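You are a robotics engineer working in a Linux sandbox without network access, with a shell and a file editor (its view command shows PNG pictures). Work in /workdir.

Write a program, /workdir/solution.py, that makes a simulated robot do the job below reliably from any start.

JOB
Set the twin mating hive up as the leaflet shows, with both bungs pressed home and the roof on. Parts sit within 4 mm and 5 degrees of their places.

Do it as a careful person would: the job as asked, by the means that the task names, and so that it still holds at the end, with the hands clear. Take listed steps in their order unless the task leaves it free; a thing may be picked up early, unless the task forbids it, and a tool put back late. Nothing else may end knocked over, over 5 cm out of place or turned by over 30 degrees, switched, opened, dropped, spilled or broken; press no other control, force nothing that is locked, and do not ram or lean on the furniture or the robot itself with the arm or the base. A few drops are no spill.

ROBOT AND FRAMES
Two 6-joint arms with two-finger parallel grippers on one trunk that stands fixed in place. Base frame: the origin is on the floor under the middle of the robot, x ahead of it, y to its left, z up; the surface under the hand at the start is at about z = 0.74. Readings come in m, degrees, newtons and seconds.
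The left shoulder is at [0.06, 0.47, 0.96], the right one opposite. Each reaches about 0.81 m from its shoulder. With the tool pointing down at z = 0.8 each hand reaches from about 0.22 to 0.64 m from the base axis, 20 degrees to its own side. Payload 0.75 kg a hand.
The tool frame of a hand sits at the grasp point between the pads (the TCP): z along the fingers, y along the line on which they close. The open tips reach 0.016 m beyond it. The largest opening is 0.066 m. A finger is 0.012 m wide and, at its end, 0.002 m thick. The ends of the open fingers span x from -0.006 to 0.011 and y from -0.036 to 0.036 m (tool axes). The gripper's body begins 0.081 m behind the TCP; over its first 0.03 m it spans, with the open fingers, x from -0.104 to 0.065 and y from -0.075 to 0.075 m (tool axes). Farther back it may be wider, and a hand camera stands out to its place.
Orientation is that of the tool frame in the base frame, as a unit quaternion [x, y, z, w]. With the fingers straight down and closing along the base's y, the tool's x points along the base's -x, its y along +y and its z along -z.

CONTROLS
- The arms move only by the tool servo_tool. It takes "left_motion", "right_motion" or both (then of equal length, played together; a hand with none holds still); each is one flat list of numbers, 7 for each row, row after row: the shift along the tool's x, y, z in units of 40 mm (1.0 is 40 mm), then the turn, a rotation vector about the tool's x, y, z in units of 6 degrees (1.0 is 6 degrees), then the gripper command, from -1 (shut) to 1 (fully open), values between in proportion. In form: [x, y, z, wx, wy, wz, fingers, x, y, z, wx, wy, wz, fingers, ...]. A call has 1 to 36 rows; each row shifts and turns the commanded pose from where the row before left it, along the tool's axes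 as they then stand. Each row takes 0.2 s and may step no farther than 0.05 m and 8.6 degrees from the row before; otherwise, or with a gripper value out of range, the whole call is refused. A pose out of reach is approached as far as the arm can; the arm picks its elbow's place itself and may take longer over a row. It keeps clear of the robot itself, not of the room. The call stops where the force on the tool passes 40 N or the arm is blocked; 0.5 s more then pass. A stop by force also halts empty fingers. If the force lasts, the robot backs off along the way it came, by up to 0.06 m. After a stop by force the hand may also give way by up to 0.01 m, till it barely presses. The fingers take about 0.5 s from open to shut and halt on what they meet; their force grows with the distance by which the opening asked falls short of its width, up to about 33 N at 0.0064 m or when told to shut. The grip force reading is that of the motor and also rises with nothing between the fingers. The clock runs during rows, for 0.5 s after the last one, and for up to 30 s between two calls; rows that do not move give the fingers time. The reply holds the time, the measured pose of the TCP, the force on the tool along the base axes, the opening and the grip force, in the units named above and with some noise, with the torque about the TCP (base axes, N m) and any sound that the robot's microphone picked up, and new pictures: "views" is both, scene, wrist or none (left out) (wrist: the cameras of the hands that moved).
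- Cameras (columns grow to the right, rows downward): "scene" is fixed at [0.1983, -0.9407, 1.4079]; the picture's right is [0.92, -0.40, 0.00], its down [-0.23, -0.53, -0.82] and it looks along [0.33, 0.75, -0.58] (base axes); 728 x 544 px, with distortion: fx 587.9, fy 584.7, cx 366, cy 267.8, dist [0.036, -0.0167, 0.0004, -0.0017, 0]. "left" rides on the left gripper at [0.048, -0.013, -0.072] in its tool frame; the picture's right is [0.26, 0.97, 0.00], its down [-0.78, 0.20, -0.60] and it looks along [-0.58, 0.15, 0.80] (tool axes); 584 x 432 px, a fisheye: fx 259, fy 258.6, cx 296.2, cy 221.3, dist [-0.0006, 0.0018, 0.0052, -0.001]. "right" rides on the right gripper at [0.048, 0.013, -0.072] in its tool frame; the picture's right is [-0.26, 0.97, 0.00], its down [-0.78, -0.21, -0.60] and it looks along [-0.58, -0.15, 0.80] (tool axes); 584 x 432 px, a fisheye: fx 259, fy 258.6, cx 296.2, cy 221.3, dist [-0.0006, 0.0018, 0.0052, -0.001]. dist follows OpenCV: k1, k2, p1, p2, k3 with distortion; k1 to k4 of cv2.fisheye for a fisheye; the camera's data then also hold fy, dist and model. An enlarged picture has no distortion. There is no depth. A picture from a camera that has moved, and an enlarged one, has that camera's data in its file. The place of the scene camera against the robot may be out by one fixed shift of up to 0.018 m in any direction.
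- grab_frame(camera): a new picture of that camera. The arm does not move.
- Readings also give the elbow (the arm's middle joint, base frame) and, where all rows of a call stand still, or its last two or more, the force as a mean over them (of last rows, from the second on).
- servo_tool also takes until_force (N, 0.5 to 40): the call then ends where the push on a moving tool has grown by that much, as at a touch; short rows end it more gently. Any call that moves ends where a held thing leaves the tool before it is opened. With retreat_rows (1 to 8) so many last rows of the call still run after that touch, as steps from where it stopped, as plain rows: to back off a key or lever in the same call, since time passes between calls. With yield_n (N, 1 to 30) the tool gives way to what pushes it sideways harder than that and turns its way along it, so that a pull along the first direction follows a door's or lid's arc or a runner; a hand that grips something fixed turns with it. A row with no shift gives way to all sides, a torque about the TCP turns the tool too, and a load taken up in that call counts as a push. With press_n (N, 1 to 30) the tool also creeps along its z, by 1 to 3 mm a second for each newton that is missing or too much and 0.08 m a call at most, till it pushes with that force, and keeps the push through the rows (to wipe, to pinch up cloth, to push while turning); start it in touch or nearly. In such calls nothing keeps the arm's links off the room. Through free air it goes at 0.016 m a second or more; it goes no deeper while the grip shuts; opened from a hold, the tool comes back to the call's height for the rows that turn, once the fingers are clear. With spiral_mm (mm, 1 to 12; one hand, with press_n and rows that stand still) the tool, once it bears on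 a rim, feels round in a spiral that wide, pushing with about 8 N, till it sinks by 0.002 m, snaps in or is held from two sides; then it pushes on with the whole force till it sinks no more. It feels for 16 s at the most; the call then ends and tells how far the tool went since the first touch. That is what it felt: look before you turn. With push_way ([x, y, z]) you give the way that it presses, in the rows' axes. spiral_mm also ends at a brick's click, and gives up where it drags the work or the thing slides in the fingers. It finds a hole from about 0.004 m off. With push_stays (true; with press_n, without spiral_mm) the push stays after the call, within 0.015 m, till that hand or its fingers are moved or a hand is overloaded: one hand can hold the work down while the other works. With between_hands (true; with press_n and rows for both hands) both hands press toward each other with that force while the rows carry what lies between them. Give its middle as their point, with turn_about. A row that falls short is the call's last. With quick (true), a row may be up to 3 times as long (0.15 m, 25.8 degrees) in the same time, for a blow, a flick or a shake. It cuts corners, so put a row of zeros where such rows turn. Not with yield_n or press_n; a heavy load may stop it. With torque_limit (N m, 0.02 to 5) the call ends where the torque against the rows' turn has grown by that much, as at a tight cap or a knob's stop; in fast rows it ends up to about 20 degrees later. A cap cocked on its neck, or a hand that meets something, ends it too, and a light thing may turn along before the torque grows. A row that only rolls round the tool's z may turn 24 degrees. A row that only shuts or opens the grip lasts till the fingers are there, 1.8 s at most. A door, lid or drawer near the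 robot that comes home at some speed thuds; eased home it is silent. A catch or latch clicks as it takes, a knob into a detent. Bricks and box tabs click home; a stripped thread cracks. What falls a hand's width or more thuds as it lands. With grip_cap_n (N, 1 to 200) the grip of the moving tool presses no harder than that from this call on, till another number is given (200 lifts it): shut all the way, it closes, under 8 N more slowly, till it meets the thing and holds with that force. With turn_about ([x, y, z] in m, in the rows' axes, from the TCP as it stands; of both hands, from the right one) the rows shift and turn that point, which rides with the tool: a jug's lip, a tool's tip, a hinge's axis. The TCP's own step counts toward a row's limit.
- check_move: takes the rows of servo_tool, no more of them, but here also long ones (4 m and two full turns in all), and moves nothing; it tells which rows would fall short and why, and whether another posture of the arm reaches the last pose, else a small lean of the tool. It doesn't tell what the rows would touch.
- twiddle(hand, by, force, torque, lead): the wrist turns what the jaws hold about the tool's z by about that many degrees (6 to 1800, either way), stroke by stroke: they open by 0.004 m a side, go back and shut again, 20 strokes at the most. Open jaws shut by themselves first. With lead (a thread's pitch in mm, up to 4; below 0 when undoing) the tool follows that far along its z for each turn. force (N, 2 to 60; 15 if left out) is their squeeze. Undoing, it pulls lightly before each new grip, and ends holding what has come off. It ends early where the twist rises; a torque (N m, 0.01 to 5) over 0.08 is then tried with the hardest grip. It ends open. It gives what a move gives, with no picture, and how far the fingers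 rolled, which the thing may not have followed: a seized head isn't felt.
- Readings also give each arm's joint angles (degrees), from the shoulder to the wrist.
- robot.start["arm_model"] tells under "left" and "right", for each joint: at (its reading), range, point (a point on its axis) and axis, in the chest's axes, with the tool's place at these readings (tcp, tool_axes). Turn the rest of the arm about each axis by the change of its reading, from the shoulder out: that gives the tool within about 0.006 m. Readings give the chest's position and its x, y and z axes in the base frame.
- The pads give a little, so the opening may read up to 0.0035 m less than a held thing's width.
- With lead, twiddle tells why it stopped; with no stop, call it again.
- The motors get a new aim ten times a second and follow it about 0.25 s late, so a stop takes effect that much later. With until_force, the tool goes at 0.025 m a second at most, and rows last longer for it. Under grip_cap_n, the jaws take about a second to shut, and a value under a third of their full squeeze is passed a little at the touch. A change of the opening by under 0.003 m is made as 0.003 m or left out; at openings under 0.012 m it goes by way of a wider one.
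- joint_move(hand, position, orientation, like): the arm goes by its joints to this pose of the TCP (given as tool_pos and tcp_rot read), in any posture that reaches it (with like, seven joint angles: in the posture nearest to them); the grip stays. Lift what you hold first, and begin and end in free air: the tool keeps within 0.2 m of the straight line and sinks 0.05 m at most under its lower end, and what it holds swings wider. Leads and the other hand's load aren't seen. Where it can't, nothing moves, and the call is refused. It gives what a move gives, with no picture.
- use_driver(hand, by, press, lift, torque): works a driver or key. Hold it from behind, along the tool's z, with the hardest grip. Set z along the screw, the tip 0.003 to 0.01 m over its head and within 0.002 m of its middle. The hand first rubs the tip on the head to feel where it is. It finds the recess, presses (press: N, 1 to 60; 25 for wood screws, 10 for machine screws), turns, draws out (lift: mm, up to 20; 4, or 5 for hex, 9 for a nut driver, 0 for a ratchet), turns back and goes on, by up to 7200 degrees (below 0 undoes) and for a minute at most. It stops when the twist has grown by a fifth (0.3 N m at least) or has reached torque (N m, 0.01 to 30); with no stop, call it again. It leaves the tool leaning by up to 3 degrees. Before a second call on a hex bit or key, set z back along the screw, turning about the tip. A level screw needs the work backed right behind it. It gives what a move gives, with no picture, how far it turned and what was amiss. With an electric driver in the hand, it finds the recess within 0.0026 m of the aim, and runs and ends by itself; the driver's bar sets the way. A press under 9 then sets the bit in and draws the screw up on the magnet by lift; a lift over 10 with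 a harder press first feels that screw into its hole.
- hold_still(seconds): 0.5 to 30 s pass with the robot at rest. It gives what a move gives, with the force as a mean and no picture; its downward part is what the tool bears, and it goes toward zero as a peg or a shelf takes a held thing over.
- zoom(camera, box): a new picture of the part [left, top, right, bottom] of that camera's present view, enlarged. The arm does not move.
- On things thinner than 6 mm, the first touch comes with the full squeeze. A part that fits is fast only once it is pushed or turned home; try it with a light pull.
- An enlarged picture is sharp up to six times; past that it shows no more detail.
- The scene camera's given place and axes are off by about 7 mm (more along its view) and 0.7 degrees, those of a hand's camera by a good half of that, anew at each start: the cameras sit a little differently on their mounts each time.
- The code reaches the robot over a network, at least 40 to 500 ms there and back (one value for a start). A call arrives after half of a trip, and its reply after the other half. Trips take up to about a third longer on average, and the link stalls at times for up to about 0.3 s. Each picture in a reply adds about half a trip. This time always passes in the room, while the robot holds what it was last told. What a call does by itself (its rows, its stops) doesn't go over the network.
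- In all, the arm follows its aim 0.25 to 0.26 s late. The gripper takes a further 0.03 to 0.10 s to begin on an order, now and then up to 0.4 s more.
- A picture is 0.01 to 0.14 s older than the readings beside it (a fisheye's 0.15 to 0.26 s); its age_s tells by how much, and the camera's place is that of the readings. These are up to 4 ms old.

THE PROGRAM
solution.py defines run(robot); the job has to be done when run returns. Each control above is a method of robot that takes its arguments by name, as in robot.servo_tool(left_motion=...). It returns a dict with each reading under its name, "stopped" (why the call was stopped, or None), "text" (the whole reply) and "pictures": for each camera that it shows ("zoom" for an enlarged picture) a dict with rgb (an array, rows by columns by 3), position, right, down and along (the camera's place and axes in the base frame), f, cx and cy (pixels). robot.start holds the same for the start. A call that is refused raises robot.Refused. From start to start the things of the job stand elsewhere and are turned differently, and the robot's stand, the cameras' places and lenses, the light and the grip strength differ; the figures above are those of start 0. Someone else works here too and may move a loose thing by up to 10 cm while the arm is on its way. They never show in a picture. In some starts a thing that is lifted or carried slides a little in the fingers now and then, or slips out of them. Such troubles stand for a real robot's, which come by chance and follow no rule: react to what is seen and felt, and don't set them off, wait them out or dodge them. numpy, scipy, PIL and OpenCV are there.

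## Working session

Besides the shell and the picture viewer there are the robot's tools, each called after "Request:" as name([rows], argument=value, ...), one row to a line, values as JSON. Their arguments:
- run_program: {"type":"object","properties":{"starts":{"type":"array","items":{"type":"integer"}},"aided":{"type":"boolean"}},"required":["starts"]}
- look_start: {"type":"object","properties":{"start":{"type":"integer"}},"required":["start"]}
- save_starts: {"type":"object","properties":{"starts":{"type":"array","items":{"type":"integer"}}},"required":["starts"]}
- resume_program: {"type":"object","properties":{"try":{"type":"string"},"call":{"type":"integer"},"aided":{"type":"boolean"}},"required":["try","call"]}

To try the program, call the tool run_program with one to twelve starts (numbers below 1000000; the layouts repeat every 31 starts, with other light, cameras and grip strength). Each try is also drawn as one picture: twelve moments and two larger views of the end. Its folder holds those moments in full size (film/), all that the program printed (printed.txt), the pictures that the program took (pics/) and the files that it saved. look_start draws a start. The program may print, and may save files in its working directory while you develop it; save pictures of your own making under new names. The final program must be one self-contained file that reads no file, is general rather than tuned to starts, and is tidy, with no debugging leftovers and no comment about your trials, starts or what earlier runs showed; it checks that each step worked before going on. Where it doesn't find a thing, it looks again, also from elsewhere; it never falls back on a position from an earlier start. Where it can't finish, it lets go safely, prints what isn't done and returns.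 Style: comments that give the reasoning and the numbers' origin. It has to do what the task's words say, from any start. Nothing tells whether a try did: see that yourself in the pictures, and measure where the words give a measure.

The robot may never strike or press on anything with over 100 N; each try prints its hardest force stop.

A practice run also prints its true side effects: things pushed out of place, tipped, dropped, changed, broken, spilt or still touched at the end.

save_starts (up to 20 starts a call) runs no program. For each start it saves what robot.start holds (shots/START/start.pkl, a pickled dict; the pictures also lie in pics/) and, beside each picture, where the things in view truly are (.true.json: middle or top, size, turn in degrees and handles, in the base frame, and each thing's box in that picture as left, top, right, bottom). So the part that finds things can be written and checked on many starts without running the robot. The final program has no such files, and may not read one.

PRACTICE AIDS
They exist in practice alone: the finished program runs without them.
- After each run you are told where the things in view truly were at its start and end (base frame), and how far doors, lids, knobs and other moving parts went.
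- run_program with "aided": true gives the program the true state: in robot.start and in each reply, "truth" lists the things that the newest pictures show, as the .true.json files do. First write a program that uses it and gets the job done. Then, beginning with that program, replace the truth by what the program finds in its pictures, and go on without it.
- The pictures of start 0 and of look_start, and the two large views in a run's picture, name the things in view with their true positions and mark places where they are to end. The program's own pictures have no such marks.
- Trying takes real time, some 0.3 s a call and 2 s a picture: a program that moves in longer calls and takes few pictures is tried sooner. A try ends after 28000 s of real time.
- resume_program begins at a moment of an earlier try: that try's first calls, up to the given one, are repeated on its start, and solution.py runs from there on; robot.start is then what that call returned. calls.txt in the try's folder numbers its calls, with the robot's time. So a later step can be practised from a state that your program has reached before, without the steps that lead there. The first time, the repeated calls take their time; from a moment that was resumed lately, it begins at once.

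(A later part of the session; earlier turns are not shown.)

Request:
run_program(starts=[2,3,5,7,8,9], aided=true)

```text
start 2: the program ran to its end; ended at 1410 s after 538 calls; force stops 0; side effects: none; picture: runs/039_start2/film.png
truly, at the start (base frame, m): twin mating hive middle [0.574, -0.093, 0.797], turned -95.0 degrees; divider middle [0.405, 0.252, 0.8], turned 0.0 degrees; mini frame middle [0.58, 0.257, 0.799], turned 0.0 degrees; mini frame middle [0.58, 0.209, 0.799], turned 0.0 degrees; mini frame middle [0.58, 0.161, 0.799], turned 0.0 degrees; mini frame middle [0.58, 0.113, 0.799], turned 0.0 degrees; mini feeder middle [0.576, 0.356, 0.78], turned 37.0 degrees; queen guard slide middle [0.521, -0.337, 0.744], turned 55.0 degrees; inner cover middle [0.38, 0.01, 0.752], turned -19.0 degrees; mini feeder middle [0.393, 0.156, 0.78], turned 13.0 degrees; queen guard slide middle [0.657, -0.372, 0.744], turned -180.0 degrees; inner cover middle [0.399, -0.174, 0.752], turned 1.0 degrees; mating hive roof middle [0.565, -0.525, 0.775], turned -171.0 degrees; cork bung middle [0.368, -0.393, 0.749], turned 82.0 degrees; cork bung middle [0.599, -0.284, 0.749], turned 83.0 degrees; comb section middle [0.369, 0.922, 0.794], turned -89.0 degrees
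truly, at the end (base frame, m): twin mating hive middle [0.576, -0.093, 0.797], turned -95.0 degrees; divider middle [0.405, 0.252, 0.8], turned 0.0 degrees; mini frame middle [0.58, 0.257, 0.799], turned 0.0 degrees; mini frame middle [0.58, 0.209, 0.799], turned 0.0 degrees; mini frame middle [0.58, 0.161, 0.799], turned 0.0 degrees; mini frame middle [0.58, 0.113, 0.799], turned 0.0 degrees; mini feeder middle [0.576, 0.356, 0.78], turned 37.0 degrees; queen guard slide middle [0.506, -0.027, 0.777], turned -95.0 degrees; mini feeder middle [0.393, 0.156, 0.78], turned 13.0 degrees; queen guard slide middle [0.497, -0.147, 0.777], turned -95.0 degrees; mating hive roof middle [0.586, -0.094, 0.875], turned -94.0 degrees; comb section middle [0.369, 0.922, 0.794], turned -89.0 degrees; comb section middle [0.451, 0.922, 0.794], turned -90.0 degrees; comb section middle [0.533, 0.922, 0.794], turned -88.0 degrees

start 3: the program ran to its end; ended at 1772 s after 721 calls; force stops 0; side effects: none; picture: runs/039_start3/film.png
truly, at the start (base frame, m): twin mating hive middle [0.621, 0.052, 0.797], turned -76.0 degrees; divider middle [0.405, 0.402, 0.8], turned 0.0 degrees; mini frame middle [0.58, 0.407, 0.799], turned 0.0 degrees; mini frame middle [0.58, 0.359, 0.799], turned 0.0 degrees; mini frame middle [0.58, 0.311, 0.799], turned 0.0 degrees; mini frame middle [0.58, 0.263, 0.799], turned 0.0 degrees; mini feeder middle [0.307, 0.375, 0.78], turned -92.0 degrees; queen guard slide middle [0.318, -0.178, 0.744], turned 11.0 degrees; inner cover middle [0.371, 0.184, 0.752], turned 15.0 degrees; mini feeder middle [0.489, 0.517, 0.78], turned -107.0 degrees; queen guard slide middle [0.375, -0.236, 0.744], turned 152.0 degrees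; inner cover middle [0.375, -0.013, 0.752], turned 1.0 degrees; mating hive roof middle [0.596, -0.373, 0.775], turned 121.0 degrees; cork bung middle [0.339, -0.288, 0.749], turned 46.0 degrees; cork bung middle [0.717, -0.166, 0.749], turned 29.0 degrees
truly, at the end (base frame, m): twin mating hive middle [0.428, -0.005, 0.797], turned 1.0 degrees; divider middle [0.405, 0.402, 0.8], turned 0.0 degrees; mini frame middle [0.58, 0.407, 0.799], turned 0.0 degrees; mini frame middle [0.58, 0.359, 0.799], turned 0.0 degrees; mini frame middle [0.58, 0.311, 0.799], turned 0.0 degrees; mini frame middle [0.58, 0.263, 0.799], turned 0.0 degrees; mini feeder middle [0.307, 0.375, 0.78], turned -92.0 degrees; inner cover middle [0.365, 0.004, 0.862], turned 1.0 degrees; mini feeder middle [0.489, 0.517, 0.78], turned -107.0 degrees; inner cover middle [0.489, 0.005, 0.862], turned -179.0 degrees; mating hive roof middle [0.431, -0.392, 0.775], turned 164.0 degrees; cork bung middle [0.365, 0.006, 0.87], turned -154.0 degrees; cork bung middle [0.714, -0.093, 0.749], turned -25.0 degrees; comb section middle [0.369, 1.072, 0.794], turned -89.0 degrees
Not done: no hand can get at the bung 2.  Still to be set: bung, roof.
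Not sure: bung 1 was not heard to snap home.

start 5: the program ran to its end; ended at 1309 s after 458 calls; force stops 0; side effects: none; picture: runs/039_start5/film.png
truly, at the start (base frame, m): twin mating hive middle [0.55, 0.006, 0.797], turned -90.0 degrees; divider middle [0.405, 0.352, 0.8], turned 0.0 degrees; mini frame middle [0.58, 0.357, 0.799], turned 0.0 degrees; mini frame middle [0.58, 0.309, 0.799], turned 0.0 degrees; mini frame middle [0.58, 0.261, 0.799], turned 0.0 degrees; mini frame middle [0.58, 0.213, 0.799], turned 0.0 degrees; mini feeder middle [0.296, 0.273, 0.78], turned -89.0 degrees; queen guard slide middle [0.341, -0.289, 0.744], turned -170.0 degrees; inner cover middle [0.36, 0.114, 0.752], turned -1.0 degrees; mini feeder middle [0.485, 0.494, 0.78], turned 152.0 degrees; queen guard slide middle [0.706, -0.117, 0.744], turned -23.0 degrees; inner cover middle [0.375, -0.052, 0.752], turned -4.0 degrees; mating hive roof middle [0.462, -0.411, 0.775], turned -1.0 degrees; cork bung middle [0.304, -0.176, 0.749], turned -13.0 degrees; cork bung middle [0.485, -0.194, 0.749], turned -157.0 degrees
truly, at the end (base frame, m): twin mating hive middle [0.438, 0.03, 0.797], turned -167.0 degrees; divider middle [0.405, 0.352, 0.8], turned 0.0 degrees; mini frame middle [0.58, 0.357, 0.799], turned 0.0 degrees; mini frame middle [0.58, 0.309, 0.799], turned 0.0 degrees; mini frame middle [0.585, 0.289, 0.851], turned -27.0 degrees; mini frame middle [0.578, 0.213, 0.799], turned 0.0 degrees; mini feeder middle [0.346, -0.002, 0.809], turned 103.0 degrees; queen guard slide middle [0.341, -0.289, 0.744], turned -170.0 degrees; inner cover middle [0.68, 0.49, 0.752], turned 78.0 degrees; mini feeder middle [0.533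, 0.042, 0.809], turned 103.0 degrees; queen guard slide middle [0.706, -0.117, 0.744], turned -23.0 degrees; inner cover middle [0.655, -0.243, 0.752], turned -41.0 degrees; mating hive roof middle [0.462, -0.411, 0.775], turned -1.0 degrees; cork bung middle [0.304, -0.176, 0.749], turned -13.0 degrees; cork bung middle [0.485, -0.194, 0.749], turned -157.0 degrees; comb section middle [0.369, 1.022, 0.794], turned -89.0 degrees
Not done: the left arm stopped: injected drop.  Still to be set: frame, slide, cover, bung, roof.

start 7: the program ran to its end; ended at 1438 s after 566 calls; force stops 0; side effects: none; picture: runs/039_start7/film.png
truly, at the start (base frame, m): twin mating hive middle [0.56, -0.05, 0.797], turned -90.0 degrees; divider middle [0.405, 0.302, 0.8], turned 0.0 degrees; mini frame middle [0.58, 0.307, 0.799], turned 0.0 degrees; mini frame middle [0.58, 0.259, 0.799], turned 0.0 degrees; mini frame middle [0.58, 0.211, 0.799], turned 0.0 degrees; mini frame middle [0.58, 0.163, 0.799], turned 0.0 degrees; mini feeder middle [0.523, 0.407, 0.78], turned -12.0 degrees; queen guard slide middle [0.298, -0.18, 0.752], turned 147.0 degrees; inner cover middle [0.383, 0.074, 0.752], turned 16.0 degrees; mini feeder middle [0.347, 0.41, 0.78], turned -14.0 degrees; queen guard slide middle [0.706, -0.206, 0.744], turned 22.0 degrees; inner cover middle [0.388, -0.108, 0.752], turned -9.0 degrees; mating hive roof middle [0.46, -0.442, 0.775], turned -144.0 degrees; cork bung middle [0.606, -0.242, 0.749], turned -60.0 degrees; cork bung middle [0.684, -0.367, 0.749], turned -35.0 degrees
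truly, at the end (base frame, m): twin mating hive middle [0.45, -0.041, 0.797], turned -180.0 degrees; divider middle [0.405, 0.302, 0.8], turned 0.0 degrees; mini frame middle [0.425, -0.051, 0.804], turned -90.0 degrees; mini frame middle [0.473, -0.05, 0.804], turned -90.0 degrees; mini frame middle [0.39, -0.051, 0.804], turned -90.0 degrees; mini frame middle [0.508, -0.052, 0.804], turned -90.0 degrees; mini feeder middle [0.354, -0.051, 0.809], turned -90.0 degrees; queen guard slide middle [0.298, -0.18, 0.752], turned 147.0 degrees; inner cover middle [0.383, 0.168, 0.752], turned 104.0 degrees; mini feeder middle [0.545, -0.051, 0.809], turned 90.0 degrees; queen guard slide middle [0.706, -0.206, 0.744], turned 22.0 degrees; inner cover middle [0.699, -0.521, 0.752], turned -59.0 degrees; mating hive roof middle [0.46, -0.442, 0.775], turned -144.0 degrees; cork bung middle [0.606, -0.242, 0.749], turned -60.0 degrees; cork bung middle [0.684, -0.367, 0.749], turned -35.0 degrees; comb section middle [0.369, 0.972, 0.794], turned -89.0 degrees

start 8: the program ran to its end; ended at 2251 s after 797 calls; force stops 0; side effects: mh frame0 on the floor; picture: runs/039_start8/film.png
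truly, at the start (base frame, m): twin mating hive middle [0.505, 0.013, 0.797], turned -89.0 degrees; divider middle [0.355, 0.352, 0.8], turned 0.0 degrees; mini frame middle [0.53, 0.357, 0.799], turned 0.0 degrees; mini frame middle [0.53, 0.309, 0.799], turned 0.0 degrees; mini frame middle [0.53, 0.261, 0.799], turned 0.0 degrees; mini frame middle [0.53, 0.213, 0.799], turned 0.0 degrees; mini feeder middle [0.377, 0.255, 0.78], turned 135.0 degrees; queen guard slide middle [0.446, -0.255, 0.744], turned 53.0 degrees; inner cover middle [0.328, 0.08, 0.752], turned 2.0 degrees; mini feeder middle [0.483, 0.439, 0.78], turned -38.0 degrees; queen guard slide middle [0.633, -0.123, 0.744], turned 12.0 degrees; inner cover middle [0.31, -0.09, 0.752], turned 5.0 degrees; mating hive roof middle [0.401, -0.425, 0.775], turned 171.0 degrees; cork bung middle [0.454, -0.195, 0.749], turned 180.0 degrees; cork bung middle [0.713, -0.228, 0.749], turned -7.0 degrees
truly, at the end (base frame, m): twin mating hive middle [0.383, 0.015, 0.797], turned -165.0 degrees; divider middle [0.355, 0.352, 0.8], turned 0.0 degrees; mini frame middle [-0.297, 0.785, 0.01], turned -121.0 degrees; mini frame middle [0.362, -0.001, 0.804], turned 105.0 degrees; mini frame middle [0.408, 0.012, 0.804], turned -75.0 degrees; mini frame middle [0.328, -0.009, 0.804], turned -75.0 degrees; mini feeder middle [0.293, -0.019, 0.809], turned -75.0 degrees; queen guard slide middle [0.441, -0.265, 0.752], turned 56.0 degrees; inner cover middle [0.318, 0.498, 0.752], turned 179.0 degrees; mini feeder middle [0.478, 0.03, 0.809], turned -75.0 degrees; queen guard slide middle [0.633, -0.123, 0.744], turned 12.0 degrees; inner cover middle [0.714, -0.401, 0.752], turned -103.0 degrees; mating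 hive roof middle [0.401, -0.425, 0.775], turned 171.0 degrees; cork bung middle [0.454, -0.195, 0.749], turned 180.0 degrees; cork bung middle [0.713, -0.228, 0.749], turned -7.0 degrees; comb section middle [0.319, 1.022, 0.794], turned -89.0 degrees
Not done: the frame 2 is not where it was.  Still to be set: frame, slide, cover, bung, roof.

start 9: the program ran to its end; ended at 1590 s after 718 calls; force stops 0; side effects: none; picture: runs/039_start9/film.png
truly, at the start (base frame, m): twin mating hive middle [0.611, 0.045, 0.797], turned 85.0 degrees; divider middle [0.405, 0.402, 0.8], turned 0.0 degrees; mini frame middle [0.58, 0.407, 0.799], turned 0.0 degrees; mini frame middle [0.58, 0.359, 0.799], turned 0.0 degrees; mini frame middle [0.58, 0.311, 0.799], turned 0.0 degrees; mini frame middle [0.58, 0.263, 0.799], turned 0.0 degrees; mini feeder middle [0.425, 0.247, 0.78], turned -8.0 degrees; queen guard slide middle [0.32, -0.183, 0.752], turned -139.0 degrees; inner cover middle [0.399, 0.134, 0.752], turned -2.0 degrees; mini feeder middle [0.372, 0.33, 0.78], turned 3.0 degrees; queen guard slide middle [0.489, -0.155, 0.744], turned 81.0 degrees; inner cover middle [0.382, -0.032, 0.752], turned 0.0 degrees; mating hive roof middle [0.524, -0.372, 0.775], turned -105.0 degrees; cork bung middle [0.356, -0.261, 0.749], turned 91.0 degrees; cork bung middle [0.692, -0.171, 0.749], turned -25.0 degrees
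truly, at the end (base frame, m): twin mating hive middle [0.452, 0.041, 0.797], turned -171.0 degrees; divider middle [0.405, 0.402, 0.8], turned 0.0 degrees; mini frame middle [0.58, 0.407, 0.799], turned 0.0 degrees; mini frame middle [0.58, 0.359, 0.799], turned 0.0 degrees; mini frame middle [0.58, 0.311, 0.799], turned 0.0 degrees; mini frame middle [0.58, 0.263, 0.799], turned 0.0 degrees; mini feeder middle [0.425, 0.247, 0.78], turned -8.0 degrees; queen guard slide middle [0.5, 0.123, 0.777], turned -171.0 degrees; inner cover middle [0.516, 0.04, 0.862], turned 9.0 degrees; mini feeder middle [0.372, 0.33, 0.78], turned 3.0 degrees; queen guard slide middle [0.382, 0.105, 0.777], turned -171.0 degrees; inner cover middle [0.393, 0.02, 0.862], turned 9.0 degrees; mating hive roof middle [0.453, 0.032, 0.875], turned -171.0 degrees; cork bung middle [0.516, 0.04, 0.865], turned 68.0 degrees
```

```bash
cd /workdir/dev; for s in 2 3 5 7 8 9; do ./hl 039_start$s | sed 's/arm stopped: injected drop/DROP/g' | cut -c1-2600; echo; done
```

```text
039_start2 ?slide1 ?slide2 #42R:slide1 pass [#53 R DROP] seek ?slide1 #69R:slide1 pass #82L:slide1 set ~ ~ OK. drawout touch ~ ?slide2 #141R:slide2 pass [#153 R DROP] seek ?slide2 #169R:slide2 pass #180L:slide2 pass #195R:slide2 set OK. #230R:cover1 set <thud> [#243 R DROP] seek ?cover1 #258R:cover1 set OK. #284R:cover2 set [#296 R DROP] seek ?cover2 #310R:cover2 set OK. #338R:bung1 set [#349 R DROP] seek ?bung1 #363R:bung1 set OK. touch <snap> OK. #405R:bung2 set [#417 R DROP] seek ?bung2 #433R:bung2 set OK. touch <snap> OK. #477R:roof set [#491 R DROP] seek ?roof #505R:roof set ~ OK. END real 2418 cpu 213 MEM 484.296

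039_start3 ?slide1 ?slide2 ?bung2 #46R:cover2 putdown <thud> [#59 R DROP] seek ?cover2 #76R:cover2 putdown #96L:hive haul #136R:slide2 pass [#147 R DROP] seek ?slide2 #164R:slide2 pass #175L:slide2 pass #189R:slide2 set ~ ~ OK. #225R:slide1 pass [#236 R DROP] seek ?slide1 #253R:slide1 [#261 R hand missed slide 1] seek ?slide1 #275R:slide1 [#283 R hand missed slide 1] seek ?slide1 ?slide1 ?slide1 ?slide1 drawout touch ~ ?slide1 #336R:slide1 putdown #356R:slide1 set OK. #392R:cover2 set ~ OK. #421L:cover1 set <thud> [#432 L DROP] seek ?cover1 #444L:cover1 set ~ ~ OK. #493R:bung1 set [#505 R DROP] seek ?bung1 #522R:bung1 set OK. touch OK. touch OK. touch OK. #613R:roof putdown [#625 R DROP] seek ?roof #640R:roof putdown #661R:bung2 set [#672 R DROP] seek ?bung2 drawout [#685 no hand can get at bung 2] drawout [#690 no hand can get at bung 2] drawout [#695 no hand can get at bung 2] drawout [#700 no hand can get at bung 2] drawout [#705 no hand can get at bung 2] drawout [#710 no hand can get at bung 2] drawout [#715 no hand can get at bung 2] END real 2965 cpu 354 MEM 973.9

039_start5 ?slide1 ?slide2 #42L:cover2 putdown #64R:cover1 putdown #87R:hive [#92 hive is not where it was] seek #101L:hive haul #133L:feeder2 set [#145 L DROP] seek ?feeder2 #157L:feeder1 set [#168 L DROP] seek ?feeder1 #181L:feeder1 set ~ OK. #214L:feeder2 set OK. #243L:frame4 set <thud> [#257 L DROP] seek ?frame4 #271L:frame3 set [#283 L DROP] seek ?frame3 ?frame3 ?frame3 seek ?frame3 ?frame3 ?frame3 ?frame3 ?frame3 seek ?frame3 ?frame3 seek ?frame3 seek ?frame3 ?frame3 ?frame3 seek ?frame3 ?frame3 seek ?frame3 ?frame3 ?frame3 ?frame3 ?frame3 END real 2354 cpu 515 MEM 357.82

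039_start7 ?slide1 ?slide2 ?bung1 ?bung2 #49L:cover2 putdown #71R:cover1 putdown #91R:hive haul #123L:hive haul #142L:feeder2 set [#154 L DROP] seek ?feeder2 #166L:feeder1 set [#177 L DROP] seek ?feeder1 #191L:feeder2 set ~ OK. #224L:feeder1 pass #235R:feeder1 set OK. #270L:frame4 set <thud> [#282 L DROP] seek ?frame4 #295L:frame1 set <thud> [#307 L DROP] seek ?frame1 #320L:frame1 set ~ OK. #349L:frame3 set [#360 L DROP] seek ?frame3 #378L:frame2 set [#390 L DROP] seek ?frame2 ?frame2 #412L:frame4 pass #424R:frame4 pass #439L:frame4 set OK. #474L:frame2 [#480 L hand does not get round frame 2] #485L:frame2 [#492 L hand does not get round frame 2] #497L:frame2 [#503 L hand does not get round frame 2] #508L:frame3 set OK. #538L:frame2 set ~ ~ OK. END real 2480 cpu 240 MEM 359.384

039_start8 ?slide1 ?slide2 ?bung1 ?bung2 #59R:cover2 putdown #81L:cover1 putdown #101L:hive haul #135L:feeder2 set [#146 L DROP] seek ?feeder2 ?feeder2 #163L:feeder1 set <thud> [#175 L DROP] seek ?feeder1 #193L:feeder1 pass #205R:feeder1 set OK. #237L:feeder2 set ~ OK. #269L:frame4 set <thud> [#280 L DROP] seek ?frame4 #296L:frame3 set [#309 L DROP] seek ?frame3 ?frame3 ?frame3 seek ?frame3 ?frame3 ?frame3 #358L:frame1 set <thud, thud> [#369 L DROP] seek ?frame1 #381L:frame2 [#388 L hand missed frame 2] seek ?frame2 ?frame2 ?frame2 #413L:frame4 set OK. #438L:frame3 [#441 frame 3 has moved] #446L:frame1 set <thud> ~ OK. seek ?slide1 #494L:frame3 [#497 frame 3 is not where it was] seek ?frame3 seek ?frame2 ?frame2 #540R:frame3 pass #552L:frame3 set ~ OK. #585L:frame2 pass <thud> <thud> [#597 L DROP] seek ?frame2 ?frame2 ?frame2 ?frame2 ?frame2 ?frame2 ?frame2 seek ?frame2 ?frame2 ?frame2 seek ?frame2 ?frame2 ?frame2 ?frame2 ?frame2 ?frame2 ?frame2 seek ?frame2 ?frame2 ?frame2 ?frame2 ?frame2 ?frame2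 #760R:frame2 [#763 frame 2 is not where it was] seek ?frame2 ?frame2 seek ?frame2 END real 4416 cpu 802 MEM 361.204

039_start9 ?slide1 ?slide2 #44R:cover1 putdown [#55 R DROP] seek ?cover1 #67L:cover2 putdown [#79 L DROP] seek ?cover2 #91L:cover2 putdown #112R:cover1 putdown #132L:hive haul #172R:slide2 pass [#186 R DROP] seek ?slide2 #209R:slide1 pass [#221 R DROP] seek ?slide1 #235R:slide1 pass #246L:slide1 set OK. #284R:slide2 [#293 R hand missed slide 2] seek ?slide2 #308R:slide2 pass #320L:slide2 pass #336R:slide2 pass #350L:slide2 set OK. #384L:cover2 set OK. #410R:cover1 set OK. #439R:bung2 set [#451 R DROP] seek ?bung2 #466R:bung1 set [#479 R DROP] seek ?bung1 #492R:bung1 putdown #513R:bung1 set ~ OK. touch <snap> OK. drawout touch ~ ?bung2 #588R:bung2 pass #599L:bung2 set ~ OK. touch <snap> OK. #658R:roof set [#671 R DROP] seek ?roof #686R:roof set ~ OK. END real 2908 cpu 303 MEM 944.216
```

```bash
cd /workdir/dev && ./seg 039_start3 493 560 | cut -c1-200 | head -90
```

```text
  travel #493 left miss(2.4 -2.2 8.2) 0.5 q(69 -20 108 -2 62 -0) F(1 2 1) w27.9
REACH #493 right bung 1 pinch(0 0 14) w35 tilt8 err(6 2 -1) tilt0/0
  travel #495 right miss(-3.4 -3.2 4.7) 0.3 q(38 16 120 -10 50 -61) F(1 0 3) w55.0
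   track #496 right roof True s0.45/-0.27 n105 s0.52/-0.16 n115 s0.63/0.55 n166 d (-0.5 0.9 -0.5) (-0.0 0.2 -0.3)
   track #496 right slide stand True s0.58/0.01 n280 s0.62/0.14 n236 d (-0.6 -1.3 0.8) (-0.0 0.1 -0.0)
   track #496 right bung 1 True s0.87/1.46 n110 d (0.1 -0.1 -0.1) (-0.1 0.0 0.1)
    glide #497 miss(-1.6 0.1 0.5) 0.5 F(-0 -0 2)
   track #498 right bung 1 True s0.89/1.55 n141 d (-0.0 0.0 0.0) (-0.0 -0.0 -0.1)
    glide #499 miss(2.1 0.2 0.0) 0.5 F(0 1 3)
    glide #500 miss(0.5 -0.2 -0.3) 0.3 F(-0 -0 1)
 GRIP #501 bung 1 q(37 25 121 -12 41 -59) F(1 1 1) w33.0
   nudge right (0 0 25)
    glide #502 miss(-1.8 0.8 -1.2) 0.4 F(-0 -0 -4)
   track #503 right bung 1 True s0.76/1.09 n173 s0.77/1.10 n173 d (0.1 0.3 0.9) (0.7 -1.0 0.2)
CHECKPOINT 503 step  real 2221 cpu 298
SET right bung 1 (0 0 4) t=0
DROPPED #505 row 2
TROUBLE #505 the right arm stopped: injected drop
 LOSE #506 bung 1 err(-46 28 57) tilt1/180
    glide #508 miss(-0.0 -1.0 -0.1) 0.4 F(-0 1 -4)
    glide #509 miss(-0.3 -1.6 0.1) 0.4 F(1 0 -3)
CHECKPOINT 509 step  real 2231 cpu 299
SEEK ['bung 1']
  travel #510 right miss(0.6 1.3 8.2) 0.2 q(-45 -20 109 -0 64 -3) F(2 -2 -1) w10.1
   track #511 scene rack True s0.71/0.40 n265 s0.72/0.44 n265 d (-0.0 -0.0 -0.0) (-0.0 0.0 0.0)
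   track #511 scene divider stand True s0.65/0.17 n72 s0.68/0.16 n72 d (0.0 -0.0 0.0) (0.0 0.0 -0.0)
   track #511 scene slide stand True s0.88/1.73 n72 d (0.0 -0.0 -0.0) (-0.0 -0.0 0.0)
   find #512 scene f720 bung: [s0.75 f0.94 m6.02 n40 (402 -278)] [s0.77 f0.97 m5.98 n44 (404 -258)] [s0.67 f0.98 m5.87 n48 (396 -260)]
   find #513 scene f4287 bung: [s0.85 f0.92 m7.31 n234 (404 -278)] [s0.85 f0.91 m7.29 n265 (403 -275)] [s0.84 f0.91 m7.28 n269 (403 -274)]
 enter bung 1 (403.0 -274.2 740.0)(46.1 -0.0 0.0) err(6 8 -0) tilt0/180
CHECKPOINT 513 step  real 2246 cpu 302
CONFIRM #513 bung 1 err(6 8 -0) tilt0/180
  travel #515 left miss(-2.7 0.1 10.6) 0.4 q(-75 56 48 63 31 115) F(-1 8 2) w27.9
CLOSEUP #516 bung 1 left
   track #517 left roof True s0.85/1.52 n450 d (0.2 -3.7 0.7) (-0.1 0.2 0.3)
   track #517 left hive True s0.74/0.62 n212 s0.73/0.61 n214 d (0.1 -0.3 0.0) (0.0 0.0 -0.2)
   track #517 left slide stand True s0.57/-0.14 n415 s0.56/-0.12 n415 d (0.4 0.1 0.2) (-0.1 0.0 -0.1)
   track #517 left bung 2 True s0.89/1.63 n61 d (1.1 1.0 -0.4) (-0.0 -0.1 -1.4)
   track #517 left bung 1 True s0.55/-0.43 n65 s0.62/0.36 n64 d (-3.4 -6.9 0.0) (-0.0 0.0 0.7)
 LOSE #517 bung 1 err(9 1 -1) tilt0/180
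   find #518 left f257 bung: [s0.81 f0.97 m6.57 n78 (405 -281)] [s0.78 f0.98 m6.50 n69 (405 -280)] [s0.68 f0.98 m6.28 n96 (404 -280)]
   find #519 left f1526 bung: [s0.94 f0.99 m8.07 n365 (404 -279)] [s0.93 f0.99 m8.07 n365 (404 -279)] [s0.93 f0.99 m8.06 n365 (404 -279)]
 enter bung 1 (402.3 -277.1 739.9)(133.8 -0.0 0.0) err(5 5 -1) tilt0/180
CHECKPOINT 519 step  real 2275 cpu 308
   track #520 scene roof True s0.70/1.27 n271 s0.71/1.28 n271 d (-0.0 0.0 -0.0) (0.0 -0.0 -0.0)
   track #520 scene hive True s0.84/1.46 n261 s0.84/1.47 n262 d (-0.0 0.0 0.0) (-0.0 0.0 0.0)
   track #520 scene frame 1 True s0.94/1.79 n141 d (0.0 -0.0 -0.0) (-0.0 0.0 0.0)
   track #520 scene frame 2 True s0.89/1.70 n109 d (-0.0 0.0 -0.0) (0.0 0.0 -0.0)
   track #520 scene frame 3 True s0.76/0.99 n133 s0.75/1.01 n135 d (0.1 -0.0 -0.0) (-0.0 -0.0 0.0)
   track #520 scene frame 4 True s0.62/0.39 n87 s0.65/0.50 n98 d (-0.1 -0.1 0.0) (-0.0 0.0 -0.2)
   track #520 scene feeder 1 True s0.89/1.67 n229 d (0.0 0.0 0.0) (0.0 -0.0 -0.0)
   track #520 scene feeder 2 True s0.85/1.14 n227 d (-0.0 0.0 -0.0) (-0.0 0.0 -0.0)
   track #520 scene divider True s0.86/1.45 n79 d (0.0 0.0 0.0) (0.0 0.0 -0.0)
   track #520 scene bung 2 True s0.72/0.78 n32 s0.81/0.96 n32 d (-0.0 -0.0 -0.0) (-0.0 0.0 -0.1)
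   track #520 scene bung 1 True s0.56/-0.20 n25 s0.65/0.30 n26 d (0.3 -2.4 -0.0) (-0.0 -0.0 3.1)
  travel #522 left miss(0.2 -1.3 10.9) 0.3 q(69 -20 108 -1 62 -1) F(2 4 1) w65.9
REACH #522 right bung 1 pinch(0 0 14) w35 tilt7 err(7 7 -1) tilt0/180
  travel #525 right miss(1.9 -0.9 6.3) 0.4 q(32 18 117 -7 42 -148) F(-0 0 2) w54.8
   track #526 right roof True s0.72/1.21 n145 s0.72/1.23 n147 d (0.6 -1.2 1.3) (-0.3 0.3 0.1)
   track #526 right slide stand True s0.52/-0.29 n326 s0.54/-0.30 n393 s0.53/-0.31 n395 d (-0.1 0.1 -0.1) (0.1 -0.1 0.1)
   track #526 right bung 1 True s0.96/1.88 n104 d (-3.9 2.3 -0.5) (-0.0 -0.0 1.9)
    glide #527 miss(-1.0 1.1 0.3) 0.4 F(0 0 2)
   track #528 right bung 1 True s0.85/1.59 n131 d (0.2 0.4 -1.6) (0.0 -0.1 0.8)
    glide #529 miss(-1.0 0.6 -1.2) 0.4 F(0 -1 -0)
    glide #530 miss(-0.8 -1.6 -0.2) 0.4 F(-3 -2 1)
 GRIP #531 bung 1 q(31 26 117 -7 32 -151) F(-2 -2 1) w33.2
   nudge right (0 0 25)
    glide #532 miss(-1.7 0.0 -0.3) 0.5 F(1 0 -4)
   track #533 right bung 1 True s0.87/1.03 n161 d (-0.0 -0.0 -1.8) (0.8 -0.9 -0.1)
CHECKPOINT 533 step  real 2323 cpu 311
SET right bung 1 (0 0 4) t=0
  travel #535 right miss(-0.7 -1.4 3.9) 0.5 q(55 41 56 5 79 139) F(-4 -6 -1) w33.2
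   track #536 right hive True s1.00/1.63 n84 d (0.6 0.5 0.6) (-0.1 -0.3 0.3)
   track #536 right cover 1 True s0.95/2.06 n450 d (-0.3 -0.1 0.2) (0.0 -0.1 -0.1)
   track #536 right bung 1 True s0.90/1.48 n154 d (0.0 0.0 -0.1) (0.2 0.1 0.3)
  watch #536 bung 1 off(-0.4 -1.7 33.2)(-0.1 0.2 -0.0) sd(0. TRUE (-1 -1 39)t179
    glide #537 miss(0.6 0.8 2.9) 0.1 F(0 1 1)
    glide #538 miss(-0.5 -0.5 -3.2) 0.2 F(4 6 -1)
   track #539 right hive True s0.98/0.85 n89 d (0.3 0.1 0.1) (0.0 -0.1 -0.0)
   track #539 right cover 1 True s0.96/1.54 n450 d (-0.2 0.0 -0.2) (0.1 -0.1 -0.1)
   track #539 right bung 1 True s0.92/1.62 n156 d (0.0 0.1 -0.1) (0.2 0.1 0.3)
   track #540 scene hive True s0.80/1.64 n290 s0.83/1.71 n290 d (0.0 0.0 0.0) (-0.0 -0.0 -0.0)
   track #540 scene cover 1 True s0.84/1.42 n450 s0.89/1.65 n450 d (0.1 0.1 -0.1) (0.1 -0.2 0.0)
   track #540 scene bung 1 True s0.63/0.50 n172 s0.59/0.58 n158 d (0.1 0.1 0.3) (-0.1 0.0 -0.1)
  watch #540 bung 1 off(-0.4 -0.6 15.1)(-0.3 -0.3 -0.0) sd(0 TRUE (-1 0 21)t179
    glide #541 miss(-0.1 -0.2 2.0) 0.2 F(-2 -4 0)
    glide #542 miss(0.0 0.8 0.5) 0.1 F(0 2 2)
   track #543 right hive True s0.75/0.26 n88 s0.76/0.26 n88 d (0.2 0.0 0.2) (-0.0 -0.1 -0.0)
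   track #543 right cover 1 True s0.94/1.91 n450 d (-0.0 -0.1 0.2) (-0.0 0.1 -0.1)
   track #543 right bung 1 True s0.97/1.57 n157 d (-0.0 0.0 -0.0) (0.2 0.0 0.1)
```

```bash
cd /workdir && ls runs/039_start3/pics | awk -F_ '$1>=500 && $1<=615' | grep png | tr '\n' ' '; grep -n "bung" src/20_shapes.py src/35_grips.py src/62_search.py src/60_world.py src/64_looking.py src/75_seeking.py | cut -c1-220
```

```text
500_zoom.png 502_zoom.png 507_zoom.png 509_zoom.png 511_zoom.png 512_zoom.png 516_zoom.png 517_zoom.png 520_zoom.png 521_zoom.png 526_zoom.png 527_zoom.png 531_zoom.png 532_zoom.png 535_zoom.png 538_zoom.png 539_zoom.png 543_zoom.png 544_zoom.png 545_zoom.png 550_zoom.png 552_zoom.png 557_zoom.png 566_zoom.png 567_zoom.png 568_zoom.png 572_zoom.png 573_zoom.png 574_zoom.png 575_zoom.png 581_zoom.png 584_zoom.png 589_zoom.png 592_zoom.png 595_zoom.png 596_zoom.png 599_zoom.png 600_zoom.png 604_zoom.png 605_zoom.png 608_zoom.png src/20_shapes.py:194:        "bung": Shape(drum([(11.5, 0), (12, 6)], CORK) + drum([(17.5, 6), (17.5, 19)], CORK)),
src/35_grips.py:42:    "bung": [([(0, 0, 13.5)], X_AXIS, 35, True)],
src/35_grips.py:69:            if kind == "bung":
src/35_grips.py:116:    "bung": [placed(x, 0, RIM - 0.5, 0) for x in COVER_PLACES],
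src/35_grips.py:120:HOVER = {"divider": 0.118, "feeder": 0.097, "frame": 0.107, "slide": 0.042, "cover": 0.03, "bung": 0.03, "roof": 0.05}
src/35_grips.py:128:RESTS = {"feeder": (0,), "slide": (-90, 64), "cover": (0,), "bung": (0,), "roof": (0,)}
src/35_grips.py:138:    count = {"slide": 1, "hive": 1, "bung": 24}.get(kind, 2)
src/62_search.py:10:                "feeder": (WHITE,), "slide": (YELLOW,), "bung": (CORK,), "frame": (WOOD, WAX), "full rack": (WOOD, WAX),
src/62_search.py:13:                "flask": (DARK,), "cover": (BROWN, CORK), "feeder": (SLATE, DARK), "slide": (WAX,), "bung": (BROWN,),
src/60_world.py:132:        if kind in ("bung", "flask"):
src/64_looking.py:9:             "standing divider", "slide stand", "slide 1", "slide 2", "bung 1", "bung 2")
src/64_looking.py:43:        if kind == "bung":
src/64_looking.py:44:            # A bung follows its cover's hole: its 6 mm stem goes into a board whose top is at 10 mm.
```

```bash
cd /workdir && cat src/62_search.py && cat src/75_seeking.py
```

```text
# ---------------------------------------------------------------------------------------------
# Finding a thing whose place is unknown: poses are proposed where its colours show and no known
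# thing explains them, and the best few are put to the test of the edges.
# ---------------------------------------------------------------------------------------------

# The labels that a kind's pixels mostly get, and those that they may get, lit or in shade.
MAIN_COLOURS = {"hive": (GREEN,), "roof": (SLATE,), "leaflet": (WHITE,), "flask": (BLUE,), "cover": (WOOD,),
                "feeder": (WHITE,), "slide": (YELLOW,), "bung": (CORK,), "frame": (WOOD, WAX), "full rack": (WOOD, WAX),
                **dict.fromkeys(("divider", "standing divider", "rack", "divider stand", "slide stand"), (BROWN, CORK))}
MORE_COLOURS = {"hive": (WOOD, BROWN), "roof": (GREEN, WOOD, BROWN, CORK, WHITE), "leaflet": (SLATE, GREEN, WOOD, DARK),
                "flask": (DARK,), "cover": (BROWN, CORK), "feeder": (SLATE, DARK), "slide": (WAX,), "bung": (BROWN,),
                **dict.fromkeys(("frame", "full rack"), (BROWN, CORK, YELLOW))}
COLOURS = {kind: main + MORE_COLOURS.get(kind, (WOOD,)) for kind, main in MAIN_COLOURS.items()}
EXPLAINED = BLUE + 1


def level_spread(M, along_mm, up_mm, tip_deg, yaw_deg):
    """A covariance in a thing's own axes from spreads along and across the bench."""
    R = np.kron(np.eye(2), M[:3, :3])
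    return R.T @ spread([along_mm, along_mm, up_mm], [tip_deg, tip_deg, yaw_deg]) @ R


class Search:
    """Looks through one picture for things that the world does not hold yet."""

    def __init__(self, world, picture):
        self.world, self.picture = world, picture
        self.labels = paint_labels(cv2.GaussianBlur(picture.rgb, (0, 0), 0.8), world.bench[picture.camera])

    def map_bench(self):
        """Notes where on the bench's plane its colour shows."""
        view = self.world.pose(f"{self.picture.camera} camera")
        seen = apply(inverse(view), BENCH_GRID.reshape(-1, 3))
        pixels = self.picture.project(seen)
        shown = np.flatnonzero(self.picture.inside(pixels) & (seen[:, 2] > 0.05))
        columns, rows = np.rint(pixels[shown]).astype(int).T
        found = np.zeros(BENCH_GRID.shape[:2], np.uint8)
        found.flat[shown] = cv2.medianBlur((self.labels == BENCH).astype(np.uint8), 5)[rows, columns]
        self.world.bench_seen |= cv2.morphologyEx(found, cv2.MORPH_OPEN, np.ones((3, 3), np.uint8)) > 0

    def unexplained(self, view):
        labels = self.labels.copy()
        for name in self.world.things:
            if name in self.world.seated and "hive" in self.world.missing:
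                continue
            seen = inverse(view) @ self.world.pose(name)
            mask = np.zeros(labels.shape, np.uint8)
            for corners, _ in self.world.nodes[name].shape.pieces:
                points = apply(seen, corners * MM)
                if points[:, 2].min() > 0.02:
                    cv2.fillConvexPoly(mask, cv2.convexHull(np.rint(self.picture.project(points)).astype(np.int32)), 1)
            mask = cv2.dilate(mask, np.ones((5, 5), np.uint8))
            labels[(mask > 0) & np.isin(labels, COLOURS[kind_of(name)])] = EXPLAINED
        return np.pad(labels, 1, constant_values=EXPLAINED)

    def propose(self, kind, count, any_side=False, height=0.0):
        """Poses at which the thing's silhouette is filled with its colours and ringed by others.

        It stands upright, or lies on any side; with a height it leans or lies on something up to so high.
        """
        picture, rng, shape = self.picture, self.world.rng, self.world.shapes[kind]
        view = self.world.pose(f"{picture.camera} camera")
        labels = self.unexplained(view)
        low, high = self.world.bench_span(SURE_BENCH) + (shape.high - shape.low).min() / 3 * np.array([[1], [-1]])
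        inner_score, outer_score = np.full(EXPLAINED + 1, -1.0), np.full(EXPLAINED + 1, 0.3)
        inner_score[[DARK, EXPLAINED]], outer_score[[BENCH, DARK, EXPLAINED]] = -0.1, (0.6, 0.1, 0.2)
        main, inner = list(MAIN_COLOURS[kind]), shape.samples
        inner_score[list(COLOURS[kind])], outer_score[main] = 0.6, -0.6
        inner_score[main] = 1
        angles = np.arange(12) * np.pi / 6
        ways = np.stack([np.cos(angles), np.sin(angles)], 1)

        def label_at(pixels):
            x, y = np.clip(np.rint(pixels).astype(int) + 1, 0, picture.size + 1).T
            return labels[y, x].T

        def rate(poses):
            seen = inverse(view) @ poses
            hull = picture.project(apply(seen, shape.hull))
            rim = np.take_along_axis(hull, (hull @ ways.T).argmax(1)[..., None], 1)
            step = (2 + 0.004 * picture.f / np.maximum(seen[:, 2, 3], 0.03))[:, None, None]
            between = (rim + np.roll(rim, 1, 1) + step * (ways + np.roll(ways, 1, 0))) / 2
            ring = np.concatenate([rim + step * ways, between], 1)
            spots = apply(poses, shape.centre[None])[:, 0, :2]
            off_bench = np.maximum(np.maximum(low - spots, spots - high), 0).sum(1)
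            return (inner_score[label_at(picture.project(apply(seen, inner)))].mean(1)
                    + outer_score[label_at(ring)].mean(1) - 20 * off_bench)

        def rested(R, lift):
            return TABLE_Z + lift - (R[:, 2] @ shape.hull.T).min(1)

        patches = cv2.erode(np.isin(labels, main).astype(np.uint8), np.ones((2, 2), np.uint8))
        rows, columns = np.nonzero(patches)
        if not len(rows):
            return []
        # Small patches get more than their share of seeds, so that a big one cannot crowd them out.
        crowd = cv2.blur(patches.astype(np.float32), (41, 41))[rows, columns] ** -0.7
        tries = 12000
        seeds = rng.choice(len(rows), tries, p=crowd / crowd.sum())
        rays = picture.rays(np.stack([columns[seeds], rows[seeds]], 1) - 1.0) @ view[:3, :3].T
        yaws = rng.uniform(-np.pi, np.pi, tries) / (8 if kind == "leaflet" else 1)      # the leaflet faces its reader
        R, lift, wobble = turn(2, yaws), height * rng.uniform(0, 1, tries) ** 2, 0.3 * bool(height)
        if any_side:
            R = Rotation.from_rotvec(rng.normal(size=(tries, 3)) * wobble).as_matrix() @ R
            R = R @ shape.rests[rng.choice(len(shape.rests), tries, p=shape.rest_odds)]
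        spot = (R @ inner[rng.choice(len(inner), tries), :, None])[..., 0]
        place = view[:3, 3] + rays * ((rested(R, lift) + spot[:, 2] - view[2, 3]) / rays[:, 2])[:, None] - spot
        good = (rays[:, 2] < 0) & ((place[:, :2] > low - shape.radius) & (place[:, :2] < high + shape.radius)).all(1)
        poses, lift = pose(R, place)[good], lift[good]
        if not len(poses):
            return []
        rating = rate(poses)
        # The best seeds go on, but only so many from one place.
        best, taken = [], collections.Counter()
        for i in np.argsort(-rating)[:3000]:
            cell = tuple(poses[i, :2, 3] // shape.radius)
            taken[cell] += 1
            if taken[cell] <= (60 if any_side else 12) and len(best) < 200:
                best.append(i)
        poses, lift, rating = poses[best], lift[best], rating[best]
        for scale in np.geomspace(1, 0.15, 40):
            turns = rng.normal(size=(len(poses), 3)) * scale * [wobble, wobble, 0.3 - shape.radius * 0.8]
            R = Rotation.from_rotvec(turns).as_matrix() @ poses[:, :3, :3]
            place = apply(poses, shape.centre) - R @ shape.centre
            place += rng.normal(size=(len(poses), 3)) * scale * shape.radius / 7
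            place[:, 2] = rested(R, lift)
            trial = rate(pose(R, place))
            poses[trial > rating], rating = pose(R, place)[trial > rating], np.maximum(trial, rating)
        chosen = []
        for i in np.argsort(-rating):
            if rating[i] > max(0.3, rating.max() - 0.45) and len(chosen) < count and all(
                    not self.world.alike(kind, poses[i], other) for other in chosen):
                chosen.append(poses[i])
        return chosen

    def test(self, kind, M, doubts, tumbled):
        """The match near a guess with doubts in height, tilt and turn; its merit tells how likely it is the thing."""
        world, camera, shape = self.world, f"{self.picture.camera} camera", self.world.shapes[kind]
        # Whatever is in the hive has gone along with it.
        with world.imagining({"hive": M} if kind == "hive" else {}):
            view, others = world.pose(camera), world.bodies()
        # Along the bench the guess itself is the doubt; in height and tilt the camera's is, too.
        H = level_spread(M, 0, 1 / MM, 1 / DEG, 0) @ adjoint(inverse(M)) @ world.slope(camera)
        cov = level_spread(M, 3 + 35 * shape.radius, *doubts) + H @ world.cov @ H.T
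        match = Match(self.picture, shape, inverse(view) @ M, cov, view, others, world.rng, tries=40)
        match.found, match.merit = view @ match.seen, -np.inf
        known = any(np.linalg.norm(world.middle(name) - apply(match.found, shape.centre)) < 0.012
                    for name in world.things if kind_of(name) == kind)
        # Each time that a pose has proved wrong, it needs a score higher by one.
        strikes = sum(world.alike(kind, wrong, match.found) for other, wrong in world.phantoms if other == kind)
        if match.count >= 20 and not known and (not strikes or match.score > strikes):
            match.filled = np.isin(match.face_labels(world.bench[self.picture.camera]), COLOURS[kind]).mean()
            match.credible = world.lying_odds(shape, match.found) if tumbled else 1
            # A pose that hides most of the thing behind others fits too easily, so more edge points count for more.
            match.merit = match.score + np.log(match.count) / 2 + 2 * match.filled + match.credible - strikes
        return match

    def find(self, kind, tumbled, hints, places):
        """The best matches, best first.

        tumbled: it may lie any way up, and up to so high over the bench.  hints are rough guesses;
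        places are exact ones, made for the thing, and so are likelier than any other pose.
        """
        upright = (0.2, 0.1, 7)
        if tumbled:
            guesses = [(M, (3, 5, 7)) for M in hints] + [(M, (1, 2, 12)) for M in self.propose(kind, 10, True)]
            guesses += [(M, (3 + tumbled / MM / 2, 12, 12)) for M in self.propose(kind, 10, True, tumbled)]
        else:
            guesses = [(M, upright) for M in (*hints, *self.propose(kind, 8))]
        matches = sorted((self.test(kind, M, doubts, tumbled) for M, doubts in guesses), key=lambda match: -match.merit)
        # Turned half round, a thing keeps much of its outline.
        pivot = pose(p=self.world.shapes[kind].centre * [1, 0, 1])
        for match, axis in itertools.product(matches[:2], range(3) if tumbled else [2] * (kind == "hive")):
            flipped = match.found @ pivot @ pose(turn(axis, np.pi)) @ inverse(pivot)
            matches.append(self.test(kind, flipped, (6, 5, 7) if tumbled else upright, tumbled))
        for M in places:
            matches.append(self.test(kind, M, (0.5, 1, 1.5), tumbled))
            matches[-1].merit += self.world.alike(kind, M, matches[-1].found)
        return sorted((match for match in matches if np.isfinite(match.merit)), key=lambda match: -match.merit)


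# ---------------------------------------------------------------------------------------------
# Looking about with the hands' cameras.
# ---------------------------------------------------------------------------------------------

class Seeker(Mover):
    def view_from(self, hand, target, distance, preferred):
        """A free hand pose whose camera looks at a point from near a direction, or None."""
        count, rng = 1500, self.rng
        R = (turn(2, rng.uniform(-np.pi, np.pi, count)) @ turn(0, np.pi + rng.uniform(0.1, 1.0, count))
             @ turn(2, rng.uniform(-np.pi, np.pi, count)))
        cameras = pose(R, target - distance * R[:, :, 2])
        tools = cameras @ inverse(self.nodes[f"{hand} camera"].local)
        angles = solve(tools, hand)
        cost = strain(angles) + 0.3 * abs(angles[:, [3, 5]]).sum(1) - 4 * R[:, :, 2] @ unit(preferred)
        best = np.argsort(cost)[:60]
        room = clearance(tools[best], *self.surroundings(hand))
        # Things not yet found are no taller than this, the flask and the leaflet apart.
        best = best[(room > 0.02) & np.isfinite(cost[best]) & (tools[best, 2, 3] > TABLE_Z + 0.16)]
        return tools[best[0]] if len(best) else None

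    def review(self, names):
        """Looks at things through the scene camera, enlarged if in doubt; those that are gone become missing."""
        for name, seen in self.look("scene", names).items():
            if seen is False and self.look("scene", [name], self.corners(name))[name] is False:
                self.lose(name)

    def unseated(self):
        return [name for name in self.around(*ROUGH) if name not in self.seated]

    def look_from(self, hand, tool):
        self.rest(OTHER_HAND[hand])
        self.travel(hand, tool)
        if self.arms[hand].fingers < 1:
            self.set_opening(hand, FULL_OPENING)
        self.look(hand, self.unseated())
        if self.missing:
            self.discover(hand)

    def survey(self):
        """The first look round.  Seeing the same things through all three cameras also ties these together."""
        for hand in HANDS:
            self.rest(hand)
        self.discover("scene")
        for hand, (x, y) in itertools.product(HANDS, ((0.45, 0.35), (0.5, 0.08))):
            tool = self.view_from(hand, np.array([x, -y * SIDE[hand], 0.76]), 0.36, [0.6, 0.2 * SIDE[hand], -1])
            if tool is not None:
                with contextlib.suppress(Trouble):
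                    self.look_from(hand, tool)

    def in_view(self, view, spots, bodies, widest):
        seen = apply(inverse(view), spots)
        shown = np.flatnonzero(unit(seen)[:, 2] > np.cos(widest))
        return shown[trace(bodies, view, seen[shown] / seen[shown, 2:])[0] > seen[shown, 2] - 0.01]

    def close_up(self, name):
        """Brings a hand's camera to where it sees most of a thing; returns that hand, if there is one."""
        shape, choices = self.nodes[name].shape, []
        spots, things = apply(self.pose(name), shape.points[::10]), self.solids(self.around())
        for hand, distance in itertools.product(HANDS, shape.radius + np.linspace(0.17, 0.29, 10)):
            tool = self.view_from(hand, self.middle(name), distance, self.rng.normal(size=3) - UP)
            if tool is not None:
                view = tool @ self.nodes[f"{hand} camera"].local
                shown = self.in_view(view, spots, things + self.hand_bodies(tool, FULL_OPENING)[:2], 0.55)
                choices.append((len(shown) * self.rng.uniform(0.8, 1) / np.sqrt(distance), hand, tool))
        if not choices:
            return None
        _, hand, tool = max(choices, key=lambda choice: choice[0])
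        self.rest(OTHER_HAND[hand])
        self.travel(hand, tool)
        self.set_opening(hand, FULL_OPENING)
        return hand

    def confirm(self, name):
        """Looks closely at a thing that only one view has shown.  In doubt it is sought afresh: both must agree."""
        hand = self.close_up(name)
        if hand:
            self.look(hand, self.unseated())
        entry = self.unconfirmed.pop(name, None)
        if hand and entry:
            (last, tumbled), first = entry[0], self.pose(name)
            self.lose(name)
            self.missing[name] = first, tumbled
            self.discover(hand)
            if name in self.things and self.alike(kind_of(name), first, self.pose(name)):
                del self.unconfirmed[name]
            else:
                self.phantoms.append((kind_of(name), first))
                if name in self.missing:
                    self.missing[name] = last, tumbled

    def seek(self, wanted, views=8):
        """Looks for things through the scene camera, then from wherever a hand sees most of what is left."""
        for hand in HANDS:
            self.rest(hand)
        self.review([name for name in self.around(*ROUGH) if name in FIXTURES])
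        self.discover("scene")
        low, high = self.bench_span(SURE_BENCH)
        spots = BENCH_GRID[::2, ::2].reshape(-1, 3)
        spots = spots[((spots[:, :2] > low) & (spots[:, :2] < high)).all(1) & (spots[:, 0] < 0.8)]
        odds, things = np.ones(len(spots)), self.solids(self.around())
        # Each spot is lifted onto whatever stands there, as seen from far above.
        above = pose(turn(0, np.pi), (0.5, 0, TABLE_Z + 5))
        seen = apply(inverse(above), spots)
        spots[:, 2] = above[2, 3] + 0.01 - trace(things, above, seen / seen[:, 2:])[0]
        for last, _ in self.missing.values():
            if last is not None:
                odds += 60 * np.exp(-0.5 * (np.linalg.norm(spots[:, :2] - last[:2, 3], axis=1) / 0.08) ** 2)
        odds[self.in_view(self.pose("scene camera"), spots, self.bodies(), 0.55)] *= 0.2
        for _ in range(views):
            if not any(name in self.missing for name in wanted):
                return
            choices = []
            for target, hand in itertools.product(self.rng.choice(spots, 10, p=odds / odds.sum()), HANDS):
                arm = self.arms[hand]
                tool = None if arm.load else self.view_from(hand, target, 0.3, self.rng.normal(size=3) - 2 * UP)
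                if tool is not None:
                    view = tool @ self.nodes[f"{hand} camera"].local
                    shown = self.in_view(view, spots, things + self.hand_bodies(tool, arm.opening)[:2], 0.55)
                    choices.append((hand, tool, shown[np.linalg.norm(spots[shown] - view[:3, 3], axis=1) < 0.42]))
            if choices:
                hand, tool, shown = max(choices, key=lambda choice: odds[choice[2]].sum())
                odds[shown] *= 0.15
                self.look_from(hand, tool)
        # Nothing else was found, so a pose that was rejected may have been right after all.
        if any(name in self.missing for name in wanted):
            self.phantoms = []
```

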